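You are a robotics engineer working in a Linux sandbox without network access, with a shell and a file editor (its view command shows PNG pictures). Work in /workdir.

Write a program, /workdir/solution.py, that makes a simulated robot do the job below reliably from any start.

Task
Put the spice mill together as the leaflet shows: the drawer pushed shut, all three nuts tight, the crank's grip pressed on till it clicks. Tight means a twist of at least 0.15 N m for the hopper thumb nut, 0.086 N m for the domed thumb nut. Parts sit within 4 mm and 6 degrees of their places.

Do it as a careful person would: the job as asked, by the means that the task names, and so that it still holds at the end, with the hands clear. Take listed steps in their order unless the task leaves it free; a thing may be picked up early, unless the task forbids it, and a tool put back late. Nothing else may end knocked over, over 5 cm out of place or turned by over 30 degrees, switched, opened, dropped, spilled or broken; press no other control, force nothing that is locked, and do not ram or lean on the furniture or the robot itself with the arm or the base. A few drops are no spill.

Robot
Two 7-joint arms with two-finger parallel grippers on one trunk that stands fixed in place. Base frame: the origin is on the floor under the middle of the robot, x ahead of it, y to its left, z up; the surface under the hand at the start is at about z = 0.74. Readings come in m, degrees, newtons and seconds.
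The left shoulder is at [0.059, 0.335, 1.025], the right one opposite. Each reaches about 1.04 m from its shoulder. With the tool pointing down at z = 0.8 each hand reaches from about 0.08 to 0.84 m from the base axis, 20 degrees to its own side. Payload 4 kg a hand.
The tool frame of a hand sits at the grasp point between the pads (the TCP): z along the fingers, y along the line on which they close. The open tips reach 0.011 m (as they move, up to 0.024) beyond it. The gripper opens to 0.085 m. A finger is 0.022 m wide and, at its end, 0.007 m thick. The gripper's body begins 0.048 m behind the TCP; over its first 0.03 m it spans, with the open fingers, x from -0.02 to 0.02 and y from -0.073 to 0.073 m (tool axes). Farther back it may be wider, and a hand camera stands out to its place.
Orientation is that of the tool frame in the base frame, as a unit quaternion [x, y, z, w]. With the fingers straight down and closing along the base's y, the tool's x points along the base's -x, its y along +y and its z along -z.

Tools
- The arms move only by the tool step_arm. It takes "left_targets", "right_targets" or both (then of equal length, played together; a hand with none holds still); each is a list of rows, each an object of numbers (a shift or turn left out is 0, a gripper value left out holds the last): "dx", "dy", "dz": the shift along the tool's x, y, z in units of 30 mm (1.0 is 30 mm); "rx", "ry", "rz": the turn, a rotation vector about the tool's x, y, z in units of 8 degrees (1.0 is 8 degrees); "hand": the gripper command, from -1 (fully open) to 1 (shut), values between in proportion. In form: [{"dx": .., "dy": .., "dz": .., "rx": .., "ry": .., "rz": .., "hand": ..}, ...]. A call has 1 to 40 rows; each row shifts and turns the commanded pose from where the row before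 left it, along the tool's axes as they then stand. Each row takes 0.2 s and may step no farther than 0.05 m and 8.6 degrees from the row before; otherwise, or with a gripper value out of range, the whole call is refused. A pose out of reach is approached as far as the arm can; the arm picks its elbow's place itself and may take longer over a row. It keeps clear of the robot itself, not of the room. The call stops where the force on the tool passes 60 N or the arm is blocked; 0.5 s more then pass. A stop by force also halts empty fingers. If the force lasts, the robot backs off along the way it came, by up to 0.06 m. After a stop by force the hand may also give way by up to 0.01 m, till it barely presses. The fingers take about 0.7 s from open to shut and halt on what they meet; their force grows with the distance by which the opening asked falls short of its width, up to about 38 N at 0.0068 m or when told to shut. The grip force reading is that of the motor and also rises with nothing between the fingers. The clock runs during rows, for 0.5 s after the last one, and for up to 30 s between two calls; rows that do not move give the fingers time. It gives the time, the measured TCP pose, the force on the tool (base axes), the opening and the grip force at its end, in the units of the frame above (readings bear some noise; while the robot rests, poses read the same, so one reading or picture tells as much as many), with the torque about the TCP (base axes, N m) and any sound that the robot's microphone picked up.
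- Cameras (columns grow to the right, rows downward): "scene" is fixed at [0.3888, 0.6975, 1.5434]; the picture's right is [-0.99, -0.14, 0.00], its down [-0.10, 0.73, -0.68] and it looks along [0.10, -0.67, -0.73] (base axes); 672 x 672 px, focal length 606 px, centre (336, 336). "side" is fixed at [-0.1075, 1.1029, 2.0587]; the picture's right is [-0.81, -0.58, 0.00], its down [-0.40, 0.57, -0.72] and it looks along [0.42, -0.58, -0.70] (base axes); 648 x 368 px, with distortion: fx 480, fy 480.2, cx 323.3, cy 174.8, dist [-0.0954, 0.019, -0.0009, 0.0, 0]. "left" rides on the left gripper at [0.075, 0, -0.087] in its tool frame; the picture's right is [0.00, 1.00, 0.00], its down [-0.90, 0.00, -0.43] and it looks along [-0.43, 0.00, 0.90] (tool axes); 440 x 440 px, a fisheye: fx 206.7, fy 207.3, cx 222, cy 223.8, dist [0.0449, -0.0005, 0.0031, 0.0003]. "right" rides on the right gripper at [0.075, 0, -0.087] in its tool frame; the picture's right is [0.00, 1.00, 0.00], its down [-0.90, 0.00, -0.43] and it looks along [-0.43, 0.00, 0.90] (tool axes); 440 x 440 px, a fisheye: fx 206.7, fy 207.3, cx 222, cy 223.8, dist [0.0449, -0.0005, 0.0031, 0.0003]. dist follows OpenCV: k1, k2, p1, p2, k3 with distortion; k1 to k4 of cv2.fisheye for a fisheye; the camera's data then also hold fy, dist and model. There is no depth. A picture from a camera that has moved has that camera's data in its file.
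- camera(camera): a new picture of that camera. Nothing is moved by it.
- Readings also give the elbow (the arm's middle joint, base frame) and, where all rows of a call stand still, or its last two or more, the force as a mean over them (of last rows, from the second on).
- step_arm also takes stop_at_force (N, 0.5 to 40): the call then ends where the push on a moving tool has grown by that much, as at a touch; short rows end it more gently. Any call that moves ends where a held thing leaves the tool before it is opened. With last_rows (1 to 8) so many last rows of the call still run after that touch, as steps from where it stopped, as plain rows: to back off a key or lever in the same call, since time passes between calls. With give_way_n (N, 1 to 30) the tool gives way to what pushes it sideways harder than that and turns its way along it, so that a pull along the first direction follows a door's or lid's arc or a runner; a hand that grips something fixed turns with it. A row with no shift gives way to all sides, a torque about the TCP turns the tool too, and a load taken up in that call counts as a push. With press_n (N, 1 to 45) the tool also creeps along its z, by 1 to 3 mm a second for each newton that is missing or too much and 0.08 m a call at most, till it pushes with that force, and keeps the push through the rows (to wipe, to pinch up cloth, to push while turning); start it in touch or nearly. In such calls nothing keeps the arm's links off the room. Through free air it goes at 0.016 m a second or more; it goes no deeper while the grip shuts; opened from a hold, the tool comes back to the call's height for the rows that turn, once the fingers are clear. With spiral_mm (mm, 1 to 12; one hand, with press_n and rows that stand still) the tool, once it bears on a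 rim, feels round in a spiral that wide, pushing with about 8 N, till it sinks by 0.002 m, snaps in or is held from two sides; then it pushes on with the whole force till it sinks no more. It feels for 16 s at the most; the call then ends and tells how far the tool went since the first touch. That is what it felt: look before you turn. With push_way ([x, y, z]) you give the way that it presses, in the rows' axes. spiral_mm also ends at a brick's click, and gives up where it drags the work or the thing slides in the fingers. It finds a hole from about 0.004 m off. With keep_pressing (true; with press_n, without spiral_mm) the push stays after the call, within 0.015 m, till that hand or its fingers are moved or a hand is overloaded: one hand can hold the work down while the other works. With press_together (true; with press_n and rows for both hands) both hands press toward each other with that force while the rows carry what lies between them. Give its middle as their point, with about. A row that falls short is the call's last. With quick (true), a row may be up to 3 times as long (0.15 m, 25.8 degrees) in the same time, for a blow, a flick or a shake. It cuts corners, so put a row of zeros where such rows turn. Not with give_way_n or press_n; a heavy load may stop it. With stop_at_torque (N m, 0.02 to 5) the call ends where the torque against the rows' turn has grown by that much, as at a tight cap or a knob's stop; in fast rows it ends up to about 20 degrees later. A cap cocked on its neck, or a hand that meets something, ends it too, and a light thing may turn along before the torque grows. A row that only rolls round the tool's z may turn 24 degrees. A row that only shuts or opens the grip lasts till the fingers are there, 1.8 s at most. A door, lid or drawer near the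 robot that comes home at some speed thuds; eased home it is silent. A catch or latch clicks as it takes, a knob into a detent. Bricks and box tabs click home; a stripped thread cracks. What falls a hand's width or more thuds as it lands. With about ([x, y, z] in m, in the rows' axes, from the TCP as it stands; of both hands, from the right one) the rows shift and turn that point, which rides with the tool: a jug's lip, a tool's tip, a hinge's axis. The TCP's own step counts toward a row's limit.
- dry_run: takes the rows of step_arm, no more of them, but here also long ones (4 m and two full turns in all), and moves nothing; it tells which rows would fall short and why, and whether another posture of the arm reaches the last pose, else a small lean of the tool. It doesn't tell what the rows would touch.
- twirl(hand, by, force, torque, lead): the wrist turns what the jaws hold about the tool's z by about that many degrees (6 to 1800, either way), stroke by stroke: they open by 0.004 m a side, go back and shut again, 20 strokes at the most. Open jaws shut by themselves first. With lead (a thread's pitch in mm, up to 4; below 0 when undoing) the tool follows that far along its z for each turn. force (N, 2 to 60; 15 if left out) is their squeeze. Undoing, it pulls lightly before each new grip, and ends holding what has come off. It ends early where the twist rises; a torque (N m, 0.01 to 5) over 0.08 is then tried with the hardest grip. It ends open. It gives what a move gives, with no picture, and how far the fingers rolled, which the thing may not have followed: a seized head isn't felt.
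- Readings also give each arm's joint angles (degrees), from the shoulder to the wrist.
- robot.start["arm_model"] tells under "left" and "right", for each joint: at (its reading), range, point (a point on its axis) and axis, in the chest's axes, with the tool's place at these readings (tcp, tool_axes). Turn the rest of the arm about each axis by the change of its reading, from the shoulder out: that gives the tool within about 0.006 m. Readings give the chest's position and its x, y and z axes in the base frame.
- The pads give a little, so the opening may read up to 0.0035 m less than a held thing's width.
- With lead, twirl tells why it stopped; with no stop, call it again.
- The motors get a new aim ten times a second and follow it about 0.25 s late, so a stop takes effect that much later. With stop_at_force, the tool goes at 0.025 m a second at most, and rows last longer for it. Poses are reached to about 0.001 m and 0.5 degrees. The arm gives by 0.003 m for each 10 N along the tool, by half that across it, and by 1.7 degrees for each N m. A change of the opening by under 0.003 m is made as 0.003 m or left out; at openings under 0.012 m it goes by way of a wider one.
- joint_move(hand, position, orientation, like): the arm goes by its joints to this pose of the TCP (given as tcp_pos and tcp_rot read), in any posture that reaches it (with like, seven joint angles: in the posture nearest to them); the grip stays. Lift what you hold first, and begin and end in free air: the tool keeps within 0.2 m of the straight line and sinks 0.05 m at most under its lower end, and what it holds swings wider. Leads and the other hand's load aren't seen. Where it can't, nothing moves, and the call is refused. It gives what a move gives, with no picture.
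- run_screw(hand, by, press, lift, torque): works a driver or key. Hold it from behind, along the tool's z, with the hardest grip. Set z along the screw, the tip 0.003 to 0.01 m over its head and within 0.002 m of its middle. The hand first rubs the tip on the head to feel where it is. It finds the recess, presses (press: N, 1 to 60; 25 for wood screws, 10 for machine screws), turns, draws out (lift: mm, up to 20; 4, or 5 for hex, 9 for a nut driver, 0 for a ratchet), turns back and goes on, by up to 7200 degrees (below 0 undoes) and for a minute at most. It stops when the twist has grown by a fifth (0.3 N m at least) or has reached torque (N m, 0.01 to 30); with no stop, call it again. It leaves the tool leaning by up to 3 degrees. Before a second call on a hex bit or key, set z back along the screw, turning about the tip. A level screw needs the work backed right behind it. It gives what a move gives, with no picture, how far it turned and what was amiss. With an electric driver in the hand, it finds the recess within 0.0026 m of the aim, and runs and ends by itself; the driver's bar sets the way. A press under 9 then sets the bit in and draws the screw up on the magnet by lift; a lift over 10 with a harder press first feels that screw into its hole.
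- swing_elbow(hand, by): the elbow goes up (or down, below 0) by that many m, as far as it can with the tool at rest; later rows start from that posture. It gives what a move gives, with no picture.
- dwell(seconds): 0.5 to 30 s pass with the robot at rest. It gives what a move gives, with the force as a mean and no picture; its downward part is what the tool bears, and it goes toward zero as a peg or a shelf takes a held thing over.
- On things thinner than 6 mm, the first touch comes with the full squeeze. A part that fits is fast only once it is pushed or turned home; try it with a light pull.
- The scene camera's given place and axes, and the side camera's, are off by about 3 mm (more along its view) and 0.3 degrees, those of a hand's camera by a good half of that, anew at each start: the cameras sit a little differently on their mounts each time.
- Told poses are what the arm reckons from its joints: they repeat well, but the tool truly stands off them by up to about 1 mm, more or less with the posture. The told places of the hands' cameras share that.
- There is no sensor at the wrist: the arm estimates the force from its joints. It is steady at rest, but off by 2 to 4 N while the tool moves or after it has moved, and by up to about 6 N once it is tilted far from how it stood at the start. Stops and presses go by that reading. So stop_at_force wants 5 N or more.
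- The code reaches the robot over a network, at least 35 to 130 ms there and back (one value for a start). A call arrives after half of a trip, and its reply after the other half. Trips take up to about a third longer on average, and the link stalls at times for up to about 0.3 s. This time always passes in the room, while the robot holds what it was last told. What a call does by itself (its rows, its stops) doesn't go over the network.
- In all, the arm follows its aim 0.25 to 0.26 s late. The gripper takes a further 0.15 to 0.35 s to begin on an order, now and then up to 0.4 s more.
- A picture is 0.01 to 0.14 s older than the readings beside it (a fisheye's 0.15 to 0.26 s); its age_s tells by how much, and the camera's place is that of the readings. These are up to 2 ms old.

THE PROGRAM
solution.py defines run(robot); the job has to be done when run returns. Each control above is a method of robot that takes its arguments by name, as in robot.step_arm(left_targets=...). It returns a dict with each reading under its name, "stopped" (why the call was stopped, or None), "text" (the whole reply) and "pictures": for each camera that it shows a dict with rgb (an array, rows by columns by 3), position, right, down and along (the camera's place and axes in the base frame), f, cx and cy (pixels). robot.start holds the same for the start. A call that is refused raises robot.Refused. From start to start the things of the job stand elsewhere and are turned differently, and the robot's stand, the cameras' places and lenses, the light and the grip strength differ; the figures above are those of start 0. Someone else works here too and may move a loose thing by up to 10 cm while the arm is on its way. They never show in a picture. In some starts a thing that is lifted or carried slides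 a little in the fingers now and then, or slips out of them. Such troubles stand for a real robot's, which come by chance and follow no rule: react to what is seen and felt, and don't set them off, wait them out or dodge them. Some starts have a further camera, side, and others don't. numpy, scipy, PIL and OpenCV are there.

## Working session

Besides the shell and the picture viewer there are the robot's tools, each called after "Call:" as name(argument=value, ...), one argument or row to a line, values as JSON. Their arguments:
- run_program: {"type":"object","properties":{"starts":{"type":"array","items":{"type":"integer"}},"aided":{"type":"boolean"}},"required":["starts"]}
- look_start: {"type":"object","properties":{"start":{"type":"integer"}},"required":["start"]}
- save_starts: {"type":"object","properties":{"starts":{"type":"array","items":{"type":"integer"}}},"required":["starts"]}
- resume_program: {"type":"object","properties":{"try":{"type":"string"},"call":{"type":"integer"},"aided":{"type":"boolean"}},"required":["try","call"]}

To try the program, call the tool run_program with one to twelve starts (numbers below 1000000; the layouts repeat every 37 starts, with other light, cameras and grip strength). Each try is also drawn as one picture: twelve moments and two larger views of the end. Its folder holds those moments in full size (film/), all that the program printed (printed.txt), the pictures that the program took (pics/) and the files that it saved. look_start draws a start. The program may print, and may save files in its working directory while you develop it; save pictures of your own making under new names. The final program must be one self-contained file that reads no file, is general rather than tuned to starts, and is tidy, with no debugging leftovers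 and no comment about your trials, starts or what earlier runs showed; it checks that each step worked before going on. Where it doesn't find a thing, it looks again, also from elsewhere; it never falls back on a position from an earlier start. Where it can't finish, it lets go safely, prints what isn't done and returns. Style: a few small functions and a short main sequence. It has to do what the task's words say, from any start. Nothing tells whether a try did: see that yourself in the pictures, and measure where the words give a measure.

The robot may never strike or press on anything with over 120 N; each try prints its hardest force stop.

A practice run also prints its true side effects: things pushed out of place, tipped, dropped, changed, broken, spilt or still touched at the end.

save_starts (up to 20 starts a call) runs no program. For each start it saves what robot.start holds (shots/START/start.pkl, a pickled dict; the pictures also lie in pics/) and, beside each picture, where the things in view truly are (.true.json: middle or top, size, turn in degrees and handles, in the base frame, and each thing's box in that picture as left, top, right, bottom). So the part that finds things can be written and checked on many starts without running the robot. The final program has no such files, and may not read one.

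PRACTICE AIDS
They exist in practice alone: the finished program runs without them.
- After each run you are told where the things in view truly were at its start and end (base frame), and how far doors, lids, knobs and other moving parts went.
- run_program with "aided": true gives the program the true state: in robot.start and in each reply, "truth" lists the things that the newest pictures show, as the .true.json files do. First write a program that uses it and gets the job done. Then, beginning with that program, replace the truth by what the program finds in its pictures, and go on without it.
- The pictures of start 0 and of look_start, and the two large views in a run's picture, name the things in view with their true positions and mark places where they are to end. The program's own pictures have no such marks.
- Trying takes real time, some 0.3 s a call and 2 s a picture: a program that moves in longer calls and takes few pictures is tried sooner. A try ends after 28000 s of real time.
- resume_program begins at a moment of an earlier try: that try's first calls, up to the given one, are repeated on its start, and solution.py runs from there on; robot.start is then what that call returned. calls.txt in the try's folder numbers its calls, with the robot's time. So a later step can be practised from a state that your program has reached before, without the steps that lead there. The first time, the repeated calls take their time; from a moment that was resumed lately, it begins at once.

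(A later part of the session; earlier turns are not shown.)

View /tmp/a.png

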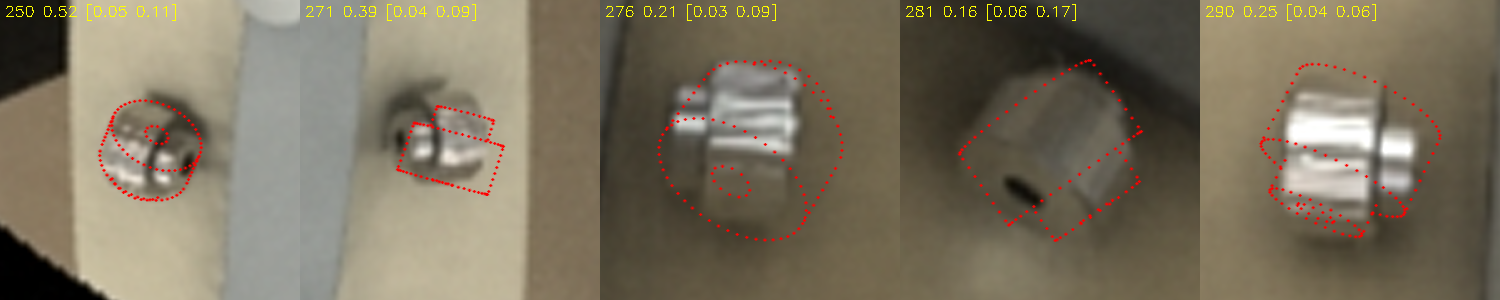

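```bash
cd /workdir; wc -l src/*.py tools/*.py exp/*.py; cat src/a_geometry.py src/b_parts.py
```

```text
   207 src/a_geometry.py
   149 src/b_parts.py
   147 src/c_vision.py
   228 src/d_arm.py
    66 src/e_bench.py
   135 src/f_search.py
   124 src/g_plan.py
   234 src/h_skills.py
   288 src/i_steps.py
    95 tools/base.py
     8 tools/build.py
    20 tools/detect.py
    43 tools/dev.py
    55 tools/dims.py
    20 tools/grid.py
   133 tools/harness.py
    11 tools/mont.py
    38 tools/plans.py
    14 tools/show.py
     5 tools/sub.py
    35 tools/sv.py
     8 tools/truth.py
     2 exp/full.py
     2 exp/upto.py
  2067 total
"""Assembles the spice mill. Lengths are in mm, angles in degrees, poses are 4 x 4 matrices."""
import dataclasses
import functools
import itertools
import re
import time

import cv2
import numpy as np
from scipy import ndimage
from scipy.spatial import cKDTree
from scipy.spatial.transform import Rotation

# ---------------------------------------------------------------- poses

X, Y, Z = np.eye(3)


def unit(v):
    return v / (np.linalg.norm(v, axis=-1, keepdims=True) + 1e-12)


def shift(x=0.0, y=0.0, z=0.0):
    pose = np.eye(4)
    pose[:3, 3] = x, y, z
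    return pose


def turn(axis, degrees):
    pose = np.eye(4)
    pose[:3, :3] = Rotation.from_rotvec(np.radians(degrees) * np.asarray(axis, float)).as_matrix()
    return pose


def inv(pose):
    return np.linalg.inv(pose)


def apply(pose, points):
    return np.asarray(points, float) @ pose[:3, :3].T + pose[:3, 3]


def rotvec(pose):
    return np.degrees(Rotation.from_matrix(pose[:3, :3]).as_rotvec())


def tilt_of(pose):
    return np.degrees(np.arccos(np.clip(pose[2, 2], -1, 1)))


def heading(vector):
    return np.degrees(np.arctan2(vector[1], vector[0]))


def wrap(angle, period=360):
    return (angle + period / 2) % period - period / 2


def grid(xs, ys):
    return np.array([(x, y, 0) for x in xs for y in ys], float)


def upright(pose):
    """The pose with its z axis set vertical by the shortest turn."""
    level = turn(unit(np.cross(pose[:3, 2], Z)), tilt_of(pose)) @ pose
    level[:3, 3] = pose[:3, 3]
    return level


# ---------------------------------------------------------------- shapes

class Box:
    bands = ()

    def __init__(self, x, y, z):
        self.low, self.high = np.array([x, y, z], float).T

    def inside(self, points):
        return np.all((points >= self.low) & (points <= self.high), -1)

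    def creases(self, spacing):
        """Points on the edges, each with the normals of the two faces that meet there."""
        middle, half, axes = (self.low + self.high) / 2, (self.high - self.low) / 2, np.eye(3)
        for k, a, b in itertools.product(range(3), (-1, 1), (-1, 1)):
            count = max(1, round(2 * half[k] / spacing))
            along = (np.arange(count)[:, None] + 0.5) / count * 2 - 1
            first, second = a * axes[k - 1], b * axes[k - 2]
            for point in middle + half * (along * axes[k] + first + second):
                yield point, first, second


class Lathe:
    """A turned solid; its profile runs anticlockwise through (radius, height) pairs."""

    def __init__(self, profile, pose=np.eye(4)):
        self.profile, self.pose = np.array(profile, float).reshape(-1, 2), pose
        ends = np.roll(self.profile, -1, 0)
        self.normals = unit(ends - self.profile) @ [[0, -1], [1, 0]]
        self.bands = [band for band in zip(self.profile, ends, self.normals) if band[2][0] > 0.1]
        r, z = self.profile[:, 0].max(), self.profile[:, 1]
        corners = apply(pose, [[-r, -r, z.min()], [r, r, z.max()]])
        self.low, self.high = corners.min(0), corners.max(0)

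    def inside(self, points):
        local = apply(inv(self.pose), points)
        r, z, odd = np.hypot(local[..., 0], local[..., 1]), local[..., 2], False
        for (r0, z0), (r1, z1) in zip(self.profile, np.roll(self.profile, -1, 0)):
            if z0 != z1:
                odd = odd ^ (((z0 > z) != (z1 > z)) & (r < r0 + (z - z0) * (r1 - r0) / (z1 - z0)))
        return odd

    def creases(self, spacing):
        for (r, z), first, second in zip(self.profile, np.roll(self.normals, 1, 0), self.normals):
            count = max(10, round(2 * np.pi * r / spacing)) if r > 0 else 0
            for angle in np.linspace(0, 2 * np.pi, count, endpoint=False):
                plane = np.array([[np.cos(angle), np.sin(angle), 0], Z]) @ self.pose[:3, :3].T
                yield (r, z) @ plane + self.pose[:3, 3], first @ plane, second @ plane

    def contour(self, eye, spacing):
        """Where the view from eye grazes the round faces: points, tangents and normals."""
        e = apply(inv(self.pose), eye)
        for start, end, normal in self.bands:
            cosine = (start[0] - normal[1] * (e[2] - start[1]) / normal[0]) / (np.hypot(e[0], e[1]) + 1e-9)
            count = max(1, round(np.hypot(*(end - start)) / spacing))
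            for side in (-1, 1) if abs(cosine) < 1 else ():
                angle = np.arctan2(e[1], e[0]) + side * np.arccos(cosine)
                plane = np.array([[np.cos(angle), np.sin(angle), 0], Z]) @ self.pose[:3, :3].T
                points = (start + (np.arange(count)[:, None] + 0.5) / count * (end - start)) @ plane
                yield np.stack(np.broadcast_arrays(points + self.pose[:3, 3], unit(end - start) @ plane,
                                                   normal @ plane), 1)


def tube(inner, outer, low, high, pose=np.eye(4)):
    return Lathe([inner, low, outer, low, outer, high, inner, high], pose)


class Shape:
    """A union of boxes and turned solids that tells which of its edges an eye sees."""

    def __init__(self, *solids, spacing=2.0, cell=0.5):
        self.solids, self.spacing, self.cell = solids, spacing, cell
        self.low = np.min([s.low for s in solids], 0) - 1.25 * cell
        self.high = np.max([s.high for s in solids], 0) + 2 * cell
        self.middle = (self.low + self.high) / 2
        points, first, second = np.array([c for s in solids for c in s.creases(spacing)]).transpose(1, 0, 2)
        outward = unit(first + second)
        flush = self.inside(points + 0.2 * first - 0.1 * second) | self.inside(points + 0.2 * second - 0.1 * first)
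        square = np.abs(np.sum(first * second, 1)) < 0.3
        real = ~(flush & square) | self.inside(points + 0.2 * outward)
        self.edges = np.stack([points, unit(np.cross(first, second)), outward], 1)[real]
        self.faces = np.stack([first, second], 1)[real]
        self.cells = np.zeros(np.ceil((self.high - self.low) / cell).astype(int), bool)
        for solid in solids:
            part = tuple(map(slice, *(((np.array([solid.low, solid.high]) - self.low) / cell).astype(int) + [[0], [1]])))
            self.cells[part] |= solid.inside(self.low + cell * (np.moveaxis(np.mgrid[part], 0, -1) + 0.5))
        skin = self.low + cell * (np.argwhere(self.cells & ~ndimage.binary_erosion(self.cells)) + 0.5)
        _, sparse = np.unique(np.floor(skin / (1.5 * spacing)), axis=0, return_index=True)
        self.skin = np.concatenate([skin[sparse], points])

    def inside(self, points):
        return np.any([s.inside(points) for s in self.solids], 0)

    def hides(self, points, eye):
        """Which points lie behind or in this shape, seen from eye."""
        rays = eye - points
        length = np.linalg.norm(rays, axis=1, keepdims=True)
        rays = rays / length + 1e-9
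        bounds = np.stack([self.low - points, self.high - points]) / rays
        near, far = np.maximum(bounds.min(0).max(1), 1.5 * self.cell), np.minimum(bounds.max(0).min(1), length[:, 0])
        hit = near < far
        if hit.any():
            steps = near[hit, None] + (far - near)[hit, None] * np.linspace(0, 1, 48) ** 1.5
            index = (points[hit, None] + steps[..., None] * rays[hit, None] - self.low) / self.cell
            index = np.clip(index.astype(int), 0, np.array(self.cells.shape) - 1)
            hit[hit] = self.cells[index[..., 0], index[..., 1], index[..., 2]].any(1)
        return hit

    def outline(self, eye):
        """The visible edge points with their tangents and outward directions, and which of them bound the shape."""
        facing = np.einsum('nkj,nj->nk', self.faces, unit(eye - self.edges[:, 0])) > 0.03
        sharp = np.sum(self.faces[:, 0] * self.faces[:, 1], 1) < 0.75
        shown = np.where(sharp, facing.any(1), facing.sum(1) == 1)
        edges = np.concatenate([self.edges[shown]] + [
            line for s in self.solids if s.bands for line in s.contour(eye, self.spacing)])
        lifted = edges[:, 0] + 1.2 * self.cell * edges[:, 2]
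        seen = ~self.hides(lifted, eye)
        buried = ~seen & self.inside(lifted)
        if buried.any():
            seen[buried] = ~self.hides(edges[buried, 0] + 3 * self.cell * unit(eye - edges[buried, 0]), eye)
        return edges[seen]

    @functools.cache
    def sketch(self, direction):
        """A sparse outline as seen from afar in a direction."""
        edges = self.outline(self.middle + 300 * unit(np.array(direction)))
        return edges[::len(edges) // 70 + 1]


class Wire:
    """Straight edges that are always in sight, each given by its two ends."""

    def __init__(self, lines, spacing):
        self.edges = np.array([(point, unit(end - start), 0 * end) for start, end in np.array(lines, float)
                               for point in np.linspace(start, end, round(np.linalg.norm(end - start) / spacing) + 1)])

    def outline(self, eye):
        return self.edges


# ---------------------------------------------------------------- the things on the table

TABLE_TOP, BOARD_TOP = 740.0, 752.0
FLOOR, DECK, STUD, STUD_TOP, CRANK_SEAT, CRANK_PIN = 8.0, 66.0, 56.0, 84.0, 62.0, 85.0
GREY, WALNUT, BEECH, BRASS = (0.01, 0.02), (0.29, 0.22), (0.27, 0.39), (0.25, 0.8)  # log of red / green and green / blue


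def square(half, low, high):
    return Box((-half, half), (-half, half), (low, high))


def rod(radius, low, high, pose=np.eye(4)):
    return Lathe([0, low, radius, low, radius, high, 0, high], pose)


def pair(x, y, z):
    """A box and its mirror image across x = 0."""
    return Box(x, y, z), Box((-x[1], -x[0]), y, z)


@dataclasses.dataclass(eq=False)
class Thing:
    """Something on the table. Its own z axis points up when it stands on its foot, which is at z = 0."""

    name: str
    shape: Shape
    tint: tuple = GREY
    radius: float = 0  # of its body
    period: int = 0  # it looks the same when turned by this angle; 0 for a round thing
    tilts: tuple = (0,)  # at which it can lie
    width: float = 0  # between the fingers
    tips: float = 0  # the height of the fingertips when it is held from above
    band: tuple = ()  # the heights between which the fingers can hold it
    handles: tuple = (np.eye(4),)  # where it is held across the y axis; the first two suit its mounting
    pose: np.ndarray = None  # None while it is not known where it is
    seat: np.ndarray = None  # its pose in the case, once it is mounted

    @property
    def core(self):
        return np.array([0, 0, self.shape.middle[2] if self.tint is not GREY else 8])

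    def alike(self, pose):
        """The poses that look the same as this one."""
        return [pose @ turn(Z, angle) for angle in range(0, 360, self.period or 15)]

    def hold(self, height, lean=0, bite=0):
        """The two poses of a hand that leans over the thing, with its tips bite beyond the point at height."""
        return [shift(z=height) @ turn(Y, -lean) @ turn(Z, spin) @ DOWN @ shift(z=bite - tip_reach(self.width))
                for spin in (0, 180)]

    def top_holds(self):
        return [handle @ hold for handle in self.handles[:2] for hold in self.hold(self.tips)[:2 if self.period == 360 else 1]]

    def all_holds(self):
        """The holds that leave the fingers free of the rest of the thing, each with the length that they grip."""
        line = np.outer(np.arange(*self.band) + 0.5, Z)
        leans = range(-45, 46, 15) if self.period else range(0, 181, 10)
        ways = [(self.tips, 0, 0), *itertools.product(np.linspace(*self.band, 5)[1:4], leans, (2, 6))]
        for handle, way in itertools.product(self.handles, ways):
            for hold in self.hold(*way):
                x, _, z = apply(inv(hold), line).T
                depth = tip_reach(self.width) - z
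                length = np.sum((depth > 0.5) & (np.abs(x) < np.minimum(10, 5 + depth)))
                if (length >= 5 or way == ways[0]) and hand_gap(handle @ hold, self.width + 3, self.shape.skin) > 0:
                    yield handle @ hold, 12 if way == ways[0] else min(length, 12)


def make_things():
    case = Shape(square(69.8, 0, 9.6), square(69.8, 56.3, 65.5), *pair((47.5, 60), (-58.5, 58.5), (9.6, 56.3)),
                 Box((-47.5, 47.5), (46, 58.5), (9.6, 56.3)), tube(22, 26, 65.5, 71.5),
                 Box((-22, 22), (-4.3, 4.3), (64, 66.2)),
                 rod(3, 65.5, STUD_TOP, shift(STUD, STUD)), rod(3, 65.5, STUD_TOP, shift(-STUD, -STUD)),
                 spacing=3, cell=1)
    drawer = Shape(*pair((41, 46), (-52, 52), (0, 43.4)), Box((-41, 41), (-52, -47), (0, 43.4)),
                   Box((-41, 41), (47, 52), (0, 43.4)), Box((-41, 41), (-47, 47), (0, 5)),
                   Lathe([0, 0, 3, 0, 3, 8, 9, 10, 9, 16, 6, 18, 0, 18], shift(0, -52, 23.5) @ turn(X, 90)),
                   spacing=3, cell=1)
    spindle = Shape(Lathe([0, 0, 13.7, 0, 13.7, 2.6, 5, 18.6, 5, CRANK_SEAT, 0, CRANK_SEAT]),
                    square(3.5, CRANK_SEAT, 73), rod(3, 73, 85), spacing=1.5)
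    hopper = Shape(Lathe([26.7, 0, 30, 0, 30, 14, 41, 48, 38, 48, 26.7, 12]), tube(5.8, 11, 40, 54),
                   *pair((9, 38), (-4.8, 4.8), (46, 49.7)), *pair((29, 75), (-7.8, 7.8), (0, 3.8)),
                   tube(3.7, 10.3, 0, 3.8, shift(79.2)), tube(3.7, 10.3, 0, 3.8, shift(-79.2)), cell=0.7)
    crank = Shape(*pair((4, 11), (-11, 11), (0, 11.8)), Box((-4, 4), (-11, -4), (0, 11.8)),
                  Box((-4, 4), (4, 11), (0, 11.8)), Box((11, 79), (-6.6, 6.6), (0, 6)),
                  rod(10, 0, 6, shift(CRANK_PIN)), rod(2.8, 6, 19.3, shift(CRANK_PIN)), spacing=1.5)
    nut = Shape(Lathe([2.8, 0, 7, 0, 7, 5.3, 11, 5.3, 11, 17, 2.8, 17]), spacing=1.5)
    dome = Shape(Lathe([3, 0, 12, 0, 12, 12, 10.5, 12, 9, 17.3, 3.6, 21, 0, 21, 0, 12, 3, 12]), spacing=1.5)
    grip = Shape(Lathe([3, 0, 8.8, 0, 8.8, 15, 12.8, 19.6, 13.7, 28.8, 11.9, 31.6, 6.4, 36, 0, 36, 0, 14, 3, 14]),
                 spacing=1.5)
    board = Shape(Box((-165, 165), (-300, 300), (0, 12)), Box((-100, -60), (-129, -121), (12, 20)),
                  Box((-100, -60), (-192, -184), (12, 20)), spacing=5, cell=2)
    board.skin = np.concatenate([board.edges[:, 0], board.skin[board.skin[:, 2] > 13]])
    leaflet = Shape(Box((0, 4), (-210, 210), (0, 326)), spacing=6, cell=2)
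    walls = shift(24, -49.5), shift(-24, -49.5), shift(0, 49.5), shift(43.5) @ turn(Z, 90), shift(-43.5) @ turn(Z, 90)
    things = [Thing("board", board), Thing("leaflet", leaflet),
              Thing("case", case, WALNUT, 70, 360, (0,), 52, DECK + 0.7, (66, 72), (np.eye(4), turn(Z, 90))),
              Thing("drawer", drawer, BEECH, 46, 360, (0,), 5, 25, (22, 44), walls),
              Thing("hopper", hopper, BRASS, 41, 180, (0,), 22, 39, (40, 54)),
              Thing("grip", grip, BEECH, 14, 0, (0, 80, 138, 180), 27, 16, (20, 31)),
              Thing("domed nut", dome, BRASS, 12, 0, (0, 90, 120, 150), 24, 3, (0, 12)),
              Thing("crank", crank, GREY, 11, 360, (0,), 22, 2, (0, 12)),
              Thing("ring", Shape(tube(15, 21, 0, 15.5)), GREY, 21, 0, (0, 90), 42, 7.5, (0, 16)),
              Thing("spindle", spindle, GREY, 14, 0, (0, 98, 70, 57), 10, 45, (24, 44)),
              Thing("first nut", nut, GREY, 11, 0, (0, 90, 180), 22, 9, (5, 17)),
              Thing("second nut", nut, GREY, 11, 0, (0, 90, 180), 22, 9, (5, 17))]
    return {thing.name: thing for thing in things}


# ---------------------------------------------------------------- the hand

FULL_OPENING = 85.0
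DOWN = turn(Y, 180)
CAMERA_MOUNT = shift(75, 0, -87.3) @ turn(Y, -25.46) @ turn(Z, 90)
PAD_EDGES = np.array([[-11, 42.93, -24.3, -11, 42.93, 5.7], [-6, 43, 11.06, 6, 43, 11.06],
                      [11, 44.5, 7.44, 11, 48, 7.44], [11, 49.52, -24.3, 11, 49.52, 5.7],
                      [11, 44.32, -24.3, 11, 44.32, 5.7], [11, 44.5, -26.86, 11, 48.5, -26.86]]).reshape(-1, 2, 3)
OPEN_PADS = Wire(np.concatenate([PAD_EDGES, PAD_EDGES * [1, -1, 1]]), 1.0)
CORNERS = np.array(list(itertools.product((0, 1), repeat=3)))


def tip_reach(opening):
    """How far the fingertips stand beyond the TCP."""
    return np.sqrt(57 ** 2 - (opening / 2 - 6) ** 2) - 32.8


def hand_boxes(opening):
    """The half of the hand at y > 0 as boxes (low and high corner): finger, links, palm, wrist and fittings."""
    y, z = opening / 2, tip_reach(opening)
    return np.array([[-6, y, z - 4, 6, y + 7, z], [-11, y, z - 10, 11, y + 7.5, z - 3.6],
                     [-11, y, z - 38, 11, y + 13, z - 10],
                     [-15, y + 2, z - 50, 15, y + 26, z - 35], [-20, y, z - 68, 20, min(73, y + 45), z - 50],
                     [-20, 0, -100, 20, 44, -48], [-20, 0, -100, 20, 73, z - 68], [-40, 0, -200, 40, 40, -100],
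                     [-47, 0, -370, 47, 47, -200], [-58, 0, -124, -37, 20, -82], [37, 0, -125, 99, 15, -81],
                     [38, 0, -182, 86, 47, -129]]).reshape(-1, 2, 3)


def box_corners(boxes):
    corners = boxes[:, CORNERS, np.arange(3)]
    return np.concatenate([corners, corners * [1, -1, 1]])


def hand_gap(tool, opening, points):
    """How near the hand comes to any of the points, up to 40 mm."""
    boxes, local = hand_boxes(opening), apply(inv(tool), points)
    local[:, 1] = np.abs(local[:, 1])
    near = local[np.all((local > boxes[:, 0].min(0) - 40) & (local < boxes[:, 1].max(0) + 40), 1), None]
    return np.sqrt(np.square(np.maximum(np.maximum(boxes[:, 0] - near, near - boxes[:, 1]), 0)).sum(2).min(initial=1600))
```

```bash
cd /workdir; cat src/c_vision.py
```

```text
# ---------------------------------------------------------------- pictures

OPPONENT = np.array([[1, 1, 1], [2.4, -2.4, 0], [1.2, 1.2, -2.4]], np.float32).T / 3


class View:
    """A picture of a hand's fisheye camera, with the pose of that camera and of the hand."""

    def __init__(self, picture, pose, tool, opening):
        self.tool = tool
        self.place(pose)
        self.focal, self.centre = np.array([picture["f"], picture["fy"]]), np.array([picture["cx"], picture["cy"]])
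        self.bend = np.append(picture["dist"][::-1], 1.0)
        self.rgb = cv2.GaussianBlur(picture["rgb"].astype(np.float32), (0, 0), 0.5)
        self.image = self.rgb @ OPPONENT
        self.tint = -np.diff(np.log(self.rgb + 10), axis=2)
        self.free = np.zeros(self.rgb.shape[:2], np.uint8)
        self.free[4:-4, 4:-4] = 1
        self.free &= cv2.circle(np.zeros_like(self.free), tuple(self.centre.astype(int)), 240, 1, -1)
        for corners in box_corners(hand_boxes(opening)[:7]).astype(float):
            frame = (corners[:, None] + np.linspace(0, 1, 5)[:, None, None, None] * (corners - corners[:, None]))
            cv2.fillConvexPoly(self.free, cv2.convexHull(self.project(apply(tool, frame.reshape(-1, 3))).astype(np.int32)), 0)

    def place(self, pose):
        self.eye, self.from_base = pose[:3, 3], inv(pose)

    def project(self, points):
        local = apply(self.from_base, points)
        radius = np.hypot(local[..., :1], local[..., 1:2]) + 1e-9
        angle = np.minimum(np.arctan2(radius, local[..., 2:]), 1.6)
        return self.centre + self.focal * local[..., :2] / radius * angle * np.polyval(self.bend, angle ** 2)

    def index(self, pixels):
        index = np.clip(np.rint(pixels).astype(int), 0, np.array(self.free.shape[::-1]) - 1)
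        return index[..., 1], index[..., 0]

    def shows(self, pixels):
        return self.free[self.index(pixels)] > 0

    def ridges(self):
        """How clearly an edge runs through each pixel, for each of eight directions."""
        smooth = cv2.GaussianBlur(self.image, (0, 0), 0.6)
        down, right = np.gradient(smooth, axis=(0, 1)) / (smooth[..., :1] + 25)
        slopes = np.array([np.linalg.norm(right * np.cos(a) + down * np.sin(a), axis=2) for a in np.arange(8) * np.pi / 8])
        return np.clip((np.roll(slopes, 4, 0) - slopes) / 0.05 - 0.15, 0, 1).astype(np.float32)

    def knots(self):
        """Where edges of all directions lie close together, as round a small thing."""
        return np.sort([cv2.GaussianBlur(ridge, (0, 0), 5) for ridge in self.ridges], 0)[:4].mean(0)

    def sees(self, points, others=()):
        seen = self.shows(self.project(points))
        for other, place in others:
            if seen.any():
                seen[seen] = ~other.hides(apply(inv(place), points[seen]), apply(inv(place), self.eye))
        return seen

    def tints(self, points, others=()):
        return self.tint[self.index(self.project(points[self.sees(points, others)]))]

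    def sample(self, image, pixels):
        pixels = pixels.astype(np.float32)
        return cv2.remap(image, pixels[..., 0], pixels[..., 1], cv2.INTER_CUBIC, borderMode=cv2.BORDER_REPLICATE)

    def edges(self, shape, pose, others=()):
        """The edge points of a shape, in its own frame, that this picture should show."""
        edges = shape.outline(apply(inv(pose), self.eye))
        return edges[self.sees(apply(pose, edges[:, 0]), others)]

    def probe(self, edges, pose, reach):
        """For each edge point: its pixel, its normal, and the offset and contrast of the nearest edge across it."""
        pixels = self.project(apply(pose, edges[:, 0]))
        along = unit(self.project(apply(pose, edges[:, 0] + 0.1 * edges[:, 1])) - pixels)
        normal = along @ [[0, 1], [-1, 0]]
        offsets = np.arange(-reach - 1, reach + 1.1, 0.5)
        line = pixels[:, None] + offsets[:, None] * normal[:, None]
        before, middle, after = (self.sample(self.image, line + k * along[:, None]) for k in (-1, 0, 1))
        level = middle[:, 1:-1, 0] + 25
        across = np.linalg.norm((before + middle + after)[:, 2:] - (before + middle + after)[:, :-2], axis=2) / 3
        slope = across / level
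        left, peak, right = across[:, :-2], across[:, 1:-1], across[:, 2:]
        contrast = (slope - np.linalg.norm(after - before, axis=2)[:, 1:-1] / 2 / level)[:, 1:-1]
        merit = np.sqrt(np.clip(contrast, 0, 0.15)) * np.exp(-(offsets[2:-2] / reach) ** 2)
        merit *= (peak >= left) & (peak > right)
        best = np.arange(len(edges)), merit.argmax(1)
        fine = 0.25 * (left - right)[best] / np.minimum((left + right - 2 * peak)[best], -1e-6)
        return pixels, normal, offsets[2:-2][best[1]] + np.clip(fine, -0.5, 0.5), contrast[best] * (merit[best] > 0)


def nudged(pose, step):
    """The pose shifted, and turned about its own origin, by a step given in the base frame."""
    moved = turn(step[3:], 1) @ pose
    moved[:3, 3] = pose[:3, 3] + step[:3]
    return moved


def fit(shape, pose, views, slack, others=(), reaches=(5, 4, 3, 2, 2, 1.5), axes=np.eye(3)):
    """Draws a shape onto the edges in the views; slack is how far it may shift along and turn about the axes."""
    frame = np.kron(np.eye(2), axes)
    prior, total = frame @ np.diag(1 / np.square(slack)) @ frame.T, np.zeros(6)
    for count, reach in enumerate(reaches):
        if count % 3 == 0:
            outlines = [(view, view.edges(shape, pose, others)) for view in views]
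        rows, gaps, weights = [np.zeros((0, 6))], [[]], [[]]
        for view, edges in outlines:
            if len(edges):
                pixels, normal, offset, contrast = view.probe(edges, pose, reach)
                points = apply(pose, edges[:, 0])
                pull = np.sum((view.project(points + 0.1 * np.eye(3)[:, None]) - pixels) * normal, 2).T / 0.1
                rows.append(np.hstack([pull, np.radians(np.cross(points - pose[:3, 3], pull))]))
                gaps.append(offset)
                weights.append(np.clip(contrast / 0.06 - 0.15, 0, 1))
        rows, gaps, weights, step = np.vstack(rows), np.concatenate(gaps), np.concatenate(weights), np.zeros(6)
        for width in (reach, reach / 2, reach / 3, reach / 3):
            trust = weights / (1 + ((gaps - rows @ step) / width) ** 2) ** 2 / width ** 2 / 4
            step = np.linalg.solve(rows.T * trust @ rows + prior, rows.T * trust @ gaps - prior @ total)
        pose, total = nudged(pose, step), total + step
    return pose


def support(shape, pose, views, others=()):
    """The share of the shape's edges that the views show, and the number of edge points tested."""
    found = [[]]
    for view in views:
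        edges = view.edges(shape, pose, others)
        if len(edges):
            _, _, offset, contrast = view.probe(edges, pose, 1.5)
            found.append(np.clip(contrast / 0.05 - 0.15, 0, 1) * np.exp(-(offset / 1.1) ** 2))
    found = np.concatenate(found)
    return found.sum() / (len(found) + 5), len(found)


def scan(shape, pose, views, offsets):
    """Roughly how well the views show the shape when it is shifted by each of the offsets."""
    found, tested = 0, 0
    for view in views:
        edges = shape.sketch(tuple(np.rint(5 * unit(apply(inv(pose), view.eye) - shape.middle))))
        points = apply(pose, edges[:, 0])
        along = view.project(apply(pose, edges[:, 0] + edges[:, 1])) - view.project(points)
        direction = np.rint(heading(along.T) / 22.5).astype(int) % 8
        index = view.index(view.project(points + offsets[:, None]))
        found = found + np.mean(view.ridges[(direction, *index)] * view.free[index], 1)
        tested = tested + np.mean(view.free[index], 1)
    return found / (tested + 0.3)
```

```bash
cd /workdir; cat src/d_arm.py src/e_bench.py
```

```text
# ---------------------------------------------------------------- the arms

CRUISE, WRIST = 1000.0, 310.0
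EASY_POSTURE = np.array([10.0, 35, -20, 90, 15, 60, 0])


class Trouble(Exception):
    """A step went wrong, so that it has to be tried afresh."""


class Chain:
    """The joints of one arm, to tell beforehand what it reaches."""

    def __init__(self, start, name):
        model, chest = start["arm_model"][name], np.array(start["chest axes"]).T
        origin = 1000 * np.array(start["chest position"])
        self.rest, self.limits = np.array(model["at"]), np.array(model["range"])
        self.points = 1000 * np.array(model["point"]) @ chest.T + origin
        self.axes = unit(np.array(model["axis"])) @ chest.T
        self.tool = shift(*(1000 * chest @ model["tcp"] + origin))
        self.tool[:3, :3] = Rotation.from_matrix(chest @ np.array(model["tool_axes"]).T).as_matrix()

    def forward(self, joints):
        pose, points, axes = np.eye(4), [], []
        turns = Rotation.from_rotvec(self.axes * np.radians(joints - self.rest)[:, None]).as_matrix()
        for point, axis, rotation in zip(self.points, self.axes, turns):
            points.append(apply(pose, point))
            axes.append(pose[:3, :3] @ axis)
            pose[:3, 3] += pose[:3, :3] @ (point - rotation @ point)
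            pose[:3, :3] = pose[:3, :3] @ rotation
        return pose @ self.tool, np.array(points), np.array(axes)

    def stretch(self, wrist):
        return np.linalg.norm(wrist - self.points[1], axis=-1)

    def spans(self, goal):
        return 280 < self.stretch(apply(goal, -WRIST * Z)) < 725

    def solve(self, goal):
        """Joint angles with the elbow up and the wrist bent down that reach goal, or None."""
        if not self.spans(goal):
            return None
        joints = EASY_POSTURE.copy()
        for _ in range(50):
            pose, points, axes = self.forward(joints)
            error = np.r_[goal[:3, 3] - pose[:3, 3], 5 * rotvec(goal @ inv(pose)), 0.2 * (EASY_POSTURE[2] - joints[2])]
            slopes = np.vstack([np.radians(np.cross(axes, pose[:3, 3] - points)).T, 5 * axes.T, 0.2 * np.eye(7)[2]])
            step = np.linalg.solve(slopes.T @ slopes + 0.003 * np.eye(7), slopes.T @ error)
            joints += step * min(1, 25 / (np.abs(step).max() + 1e-9))
            joints[6] = wrap(joints[6])
            joints[:6] = np.clip(joints[:6], self.limits[:6, 0] + 4, self.limits[:6, 1] - 4)
            if np.abs(step).max() < 0.05:
                break
        return joints if np.linalg.norm(error[:6]) < 2 and joints[5] > 15 and abs(joints[6]) < 160 else None


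def lean_and_yaw(tool):
    """Splits a hand's orientation into its lean from straight down (a rotation vector) and its yaw."""
    swing = unit(np.cross(-Z, tool[:3, 2])) * (180 - tilt_of(tool))
    return np.r_[swing, heading(-(turn(swing, -1) @ tool)[:3, 0])]


def at_height(pose, height):
    return shift(z=height - pose[2, 3]) @ pose


def between(start, goal, pace):
    """The poses of a straight move from start to goal, pace mm apart."""
    step = np.r_[goal[:3, 3] - start[:3, 3], rotvec(goal @ inv(start))]
    count = int(max(np.linalg.norm(step[:3]) / pace, np.linalg.norm(step[3:]) / min(8.2, pace))) + 1
    return [nudged(start, step * (k + 1) / count) for k in range(count)]


class Arm:
    def __init__(self, robot, name, bench):
        self.robot, self.name, self.bench = robot, name, bench
        self.chain, self.side = Chain(robot.start, name), 1 if name == "left" else -1
        self.mount, self.cast, self.held, self.in_hand, self.busy = CAMERA_MOUNT, 0, None, None, False
        self.home = shift(330, 420 * self.side, 1040) @ turn(Z, 120 * self.side) @ DOWN
        self.read(robot.start)
        self.aim = self.pose

    @property
    def partner(self):
        return self.bench.arms[self is self.bench.arms[0]]

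    @property
    def load(self):
        """The pose of what the hand holds."""
        return self.pose @ self.in_hand

    def read(self, reply):
        self.reply, self.stopped = reply, reply["stopped"]
        self.pose = shift(*1000 * np.array(reply[self.name + "_tcp_pos"]))
        self.pose[:3, :3] = Rotation.from_quat(reply[self.name + "_tcp_rot"]).as_matrix()
        self.opening, self.joints = 1000 * reply[self.name + "_grip_width"], reply[self.name + "_joint angles"]

    def rows(self, poses):
        steps = [inv(a) @ b for a, b in zip([self.aim, *poses], poses)]
        rows = [dict(zip(("dx", "dy", "dz", "rx", "ry", "rz"), np.r_[s[:3, 3] / 30, rotvec(s) / 8].tolist())) for s in steps]
        return {self.name + "_targets": rows}

    def follow(self, poses, **options):
        """Moves through the poses; tells whether the hand got to the last one without a stop."""
        for first in range(0, len(poses), 40):
            self.read(self.robot.step_arm(**self.rows(poses[first:first + 40]), **options))
            yielded = self.stopped or "press_n" in options or "give_way_n" in options
            self.aim = self.pose if yielded else poses[first:first + 40][-1]
            self.check_load()
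            if self.stopped:
                return False
        return True

    def line(self, goal, pace=25, **options):
        return self.follow(between(self.aim, goal, pace), **options)

    def rise(self, height, pace=25, **options):
        return self.line(shift(z=height) @ self.aim, pace, **options)

    def settle(self, goal, like=None):
        """Goes to goal by the joints, which is more exact than a straight move."""
        self.read(self.robot.joint_move(hand=self.name, position=(goal[:3, 3] / 1000).tolist(),
                                        orientation=Rotation.from_matrix(goal[:3, :3]).as_quat().tolist(),
                                        like=list(map(float, self.joints if like is None else like))))
        self.aim = self.pose if self.stopped else goal
        self.check_load()
        if self.stopped:
            raise Trouble(f"the {self.name} hand was stopped: {self.stopped}")

    def set_fingers(self, opening):
        self.read(self.robot.step_arm(**{self.name + "_targets": [{"hand": float(np.clip(1 - 2 * opening / FULL_OPENING, -1, 1))}]}))

    def twirl(self, angle, torque):
        """Screws on what is between the fingers; tells whether the twist rose to torque."""
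        self.read(self.robot.twirl(hand=self.name, by=angle, lead=1.0, force=15, torque=torque))
        self.aim = self.pose
        if self.stopped and "twist" not in self.stopped:
            raise Trouble(f"the turning ended early: {self.stopped}")
        return "torque asked" in (self.stopped or "")

    def check_load(self):
        if self.held and (self.opening < max(1.5, self.held.width - 8) or re.search("left the|slipped out", self.stopped or "")):
            lost, self.held = self.held, None
            self.bench.put(lost, None)
            raise Trouble(f"the {lost.name} slipped out of the fingers")
        if self.held:
            self.bench.put(self.held, self.load)

    def release(self):
        thing, self.held = self.held, None
        self.set_fingers(thing.width + 10)

    def withdraw(self, distance=40):
        self.line(self.aim @ shift(z=-distance), 10)

    def park(self):
        """Takes the hand out of the way, and the arm back to an easy posture."""
        if self.aim is not self.home:
            self.go(self.home, 30)
            self.settle(self.home, self.chain.solve(self.home))

    def look(self):
        time.sleep(0.4)  # a picture is older than its readings, so the hand has to be at rest for a moment
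        picture, tool = self.robot.camera(camera=self.name)["pictures"][self.name], np.eye(4)
        tool[:3, :3] = Rotation.from_matrix(np.stack([picture[k] for k in ("right", "down", "along")], 1)).as_matrix()
        tool = tool @ inv(CAMERA_MOUNT)
        tool[:3, 3] = self.pose[:3, 3]
        view = View(picture, tool @ self.mount, tool, self.opening)
        view.tint -= self.cast
        return view

    def calibrate(self, views):
        """Learns how the camera sits on its mount from where the open pads show in the views."""
        offsets = []
        for view in views:
            free, view.free = view.free, np.ones_like(view.free)
            offsets.append((inv(view.tool) @ fit(OPEN_PADS, view.tool, [view], [3, 3, 3, 0.01, 0.01, 0.01]))[:3, 3])
            view.free = free
        self.mount = shift(*-np.median(offsets, 0)) @ self.mount
        for view in views:
            view.place(view.tool @ self.mount)

    def clearance(self, tool):
        return self.bench.clearance(tool, self.opening, self.held, self.in_hand)

    def route(self, goal, winding, margin):
        """Poses from here to goal, raised wherever the hand or its load would come too near something."""
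        start, end = lean_and_yaw(self.aim), lean_and_yaw(goal)
        end[3] = start[3] + winding + wrap(end[3] - start[3] - winding)
        way, swing = goal[:3, 3] - self.aim[:3, 3], end - start
        count = int(max(np.linalg.norm(way) / 22, (np.linalg.norm(swing[:3]) + abs(swing[3])) / 8)) + 1
        poses, heights = [], []
        for share in np.linspace(0, 1, count + 1):
            angles = start + share * swing
            poses.append(shift(*self.aim[:3, 3] + share * way) @ turn(angles[:3], 1) @ turn(Z, angles[3]) @ DOWN)
            clear = (h for h in range(0, 300, 8) if self.clearance(shift(z=h) @ poses[-1]) >= margin)
            heights.append(poses[-1][2, 3] + (next(clear, 300) if 0 < share < 1 else 0))
        heights = np.minimum(np.maximum.accumulate(heights), np.maximum.accumulate(heights[::-1])[::-1])
        path = [self.aim]
        for pose, height in zip(poses[1:], heights[1:]):
            pose, climb = at_height(pose, height), height - path[-1][2, 3]
            if abs(climb) > abs(way[2]) / count + 1:
                corner = at_height(path[-1], height) if climb > 0 else at_height(pose, path[-1][2, 3])
                path += between(path[-1], corner, 25)
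            path += between(path[-1], pose, 25)
        return path[1:]

    def in_reach(self, path):
        sparse = path[::-1][::len(path) // 40 + 1][::-1]
        return "fall short" not in self.robot.dry_run(**self.rows(sparse))["text"]

    def go(self, goal, margin=20):
        """Takes the hand to goal, clear of everything; by the joints, high up, if the posture has to change."""
        joints = self.chain.solve(goal)
        if joints is None:
            raise Trouble(f"the {self.name} hand does not reach where it is needed")
        path = self.route(goal, self.side * (self.joints[6] - joints[6]), margin)
        if self.joints[5] < 0 or abs(self.joints[2] - joints[2]) > 45 or not self.in_reach(path):
            height = max(CRUISE, *(pose[2, 3] for pose in path))
            self.line(at_height(self.aim, height))
            self.settle(at_height(goal, height), joints)
            path = between(self.aim, goal, 25)
        if not self.follow(path) or np.linalg.norm(self.pose[:3, 3] - goal[:3, 3]) > 12:
            self.aim = self.pose
            raise Trouble(f"the {self.name} hand did not get to its goal: {self.stopped}")
        self.settle(goal)


# ---------------------------------------------------------------- what stands where

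@functools.lru_cache(16)
def cloud(placed):
    points = np.concatenate([np.zeros((1, 3))] + [apply(np.reshape(pose, (4, 4)), shape.skin) for shape, pose in placed])
    return points, cKDTree(points, balanced_tree=False)


class Bench:
    """The two arms, and what is known of the things on the table."""

    def __init__(self, robot):
        self.arms = [Arm(robot, name, self) for name in ("left", "right")]
        self.things = make_things()
        self.board, self.leaflet, self.case, *self.parts = self.things.values()
        self.site = None  # the pose for the case while room has to be kept for it and for the drawer

    def standing(self, *without):
        return [thing for thing in self.things.values() if thing.pose is not None and thing not in without]

    def riders(self, thing):
        return [part for part in self.parts if thing is self.case and part.seat is not None]

    def put(self, thing, pose):
        """Notes the pose of a thing, and of all that is mounted on it."""
        thing.pose = pose
        for part in self.riders(thing):
            part.pose = None if pose is None else pose @ part.seat

    def ground(self, points, rim=0):
        if self.board.pose is None:
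            return np.full(np.shape(points)[:-1], BOARD_TOP)
        x, y, _ = np.moveaxis(apply(inv(self.board.pose), points), -1, 0)
        on_rail = (np.abs(x + 80) < 20 + rim) & (np.abs(np.abs(y + 156.5) - 31.5) < 4 + rim)
        return np.where((np.abs(x) < 165 + rim) & (np.abs(y) < 300 + rim), BOARD_TOP + 8 * on_rail, TABLE_TOP)

    def resting(self, thing, pose):
        """The pose lowered or raised till the thing touches the board or the table."""
        points = apply(pose, thing.shape.edges[:, 0])
        return shift(z=np.max(self.ground(points, -1.5) - points[:, 2])) @ pose

    def obstacles(self, *without):
        return cloud(tuple((thing.shape, tuple(thing.pose.ravel())) for thing in self.standing(*without)))

    def headroom(self, tool, opening):
        corners = apply(tool, box_corners(hand_boxes(opening)).reshape(-1, 3))
        return np.min(corners[:, 2] - self.ground(corners, 1))

    def room(self, thing, pose):
        """How near the thing would come to anything else at this pose, up to 40 mm."""
        skin = apply(pose, thing.shape.skin[::len(thing.shape.skin) // 700 + 1])
        return min(40, self.obstacles(thing, *self.riders(thing))[1].query(skin, distance_upper_bound=40)[0].min())

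    def clearance(self, tool, opening, held=None, in_hand=None):
        """How near the hand and its load come to anything, up to 40 mm."""
        gap = min(hand_gap(tool, opening, self.obstacles(held, *self.riders(held))[0]), self.headroom(tool, opening))
        if held:
            pose = tool @ in_hand
            return min(gap, self.room(held, pose), pose[2, 3] - self.resting(held, pose)[2, 3])
        return gap

    def hiders(self, thing, pose):
        return [(other.shape, other.pose) for other in self.standing(thing, self.board, self.leaflet)
                if np.linalg.norm(other.pose[:3, 3] - pose[:3, 3]) < 220]
```

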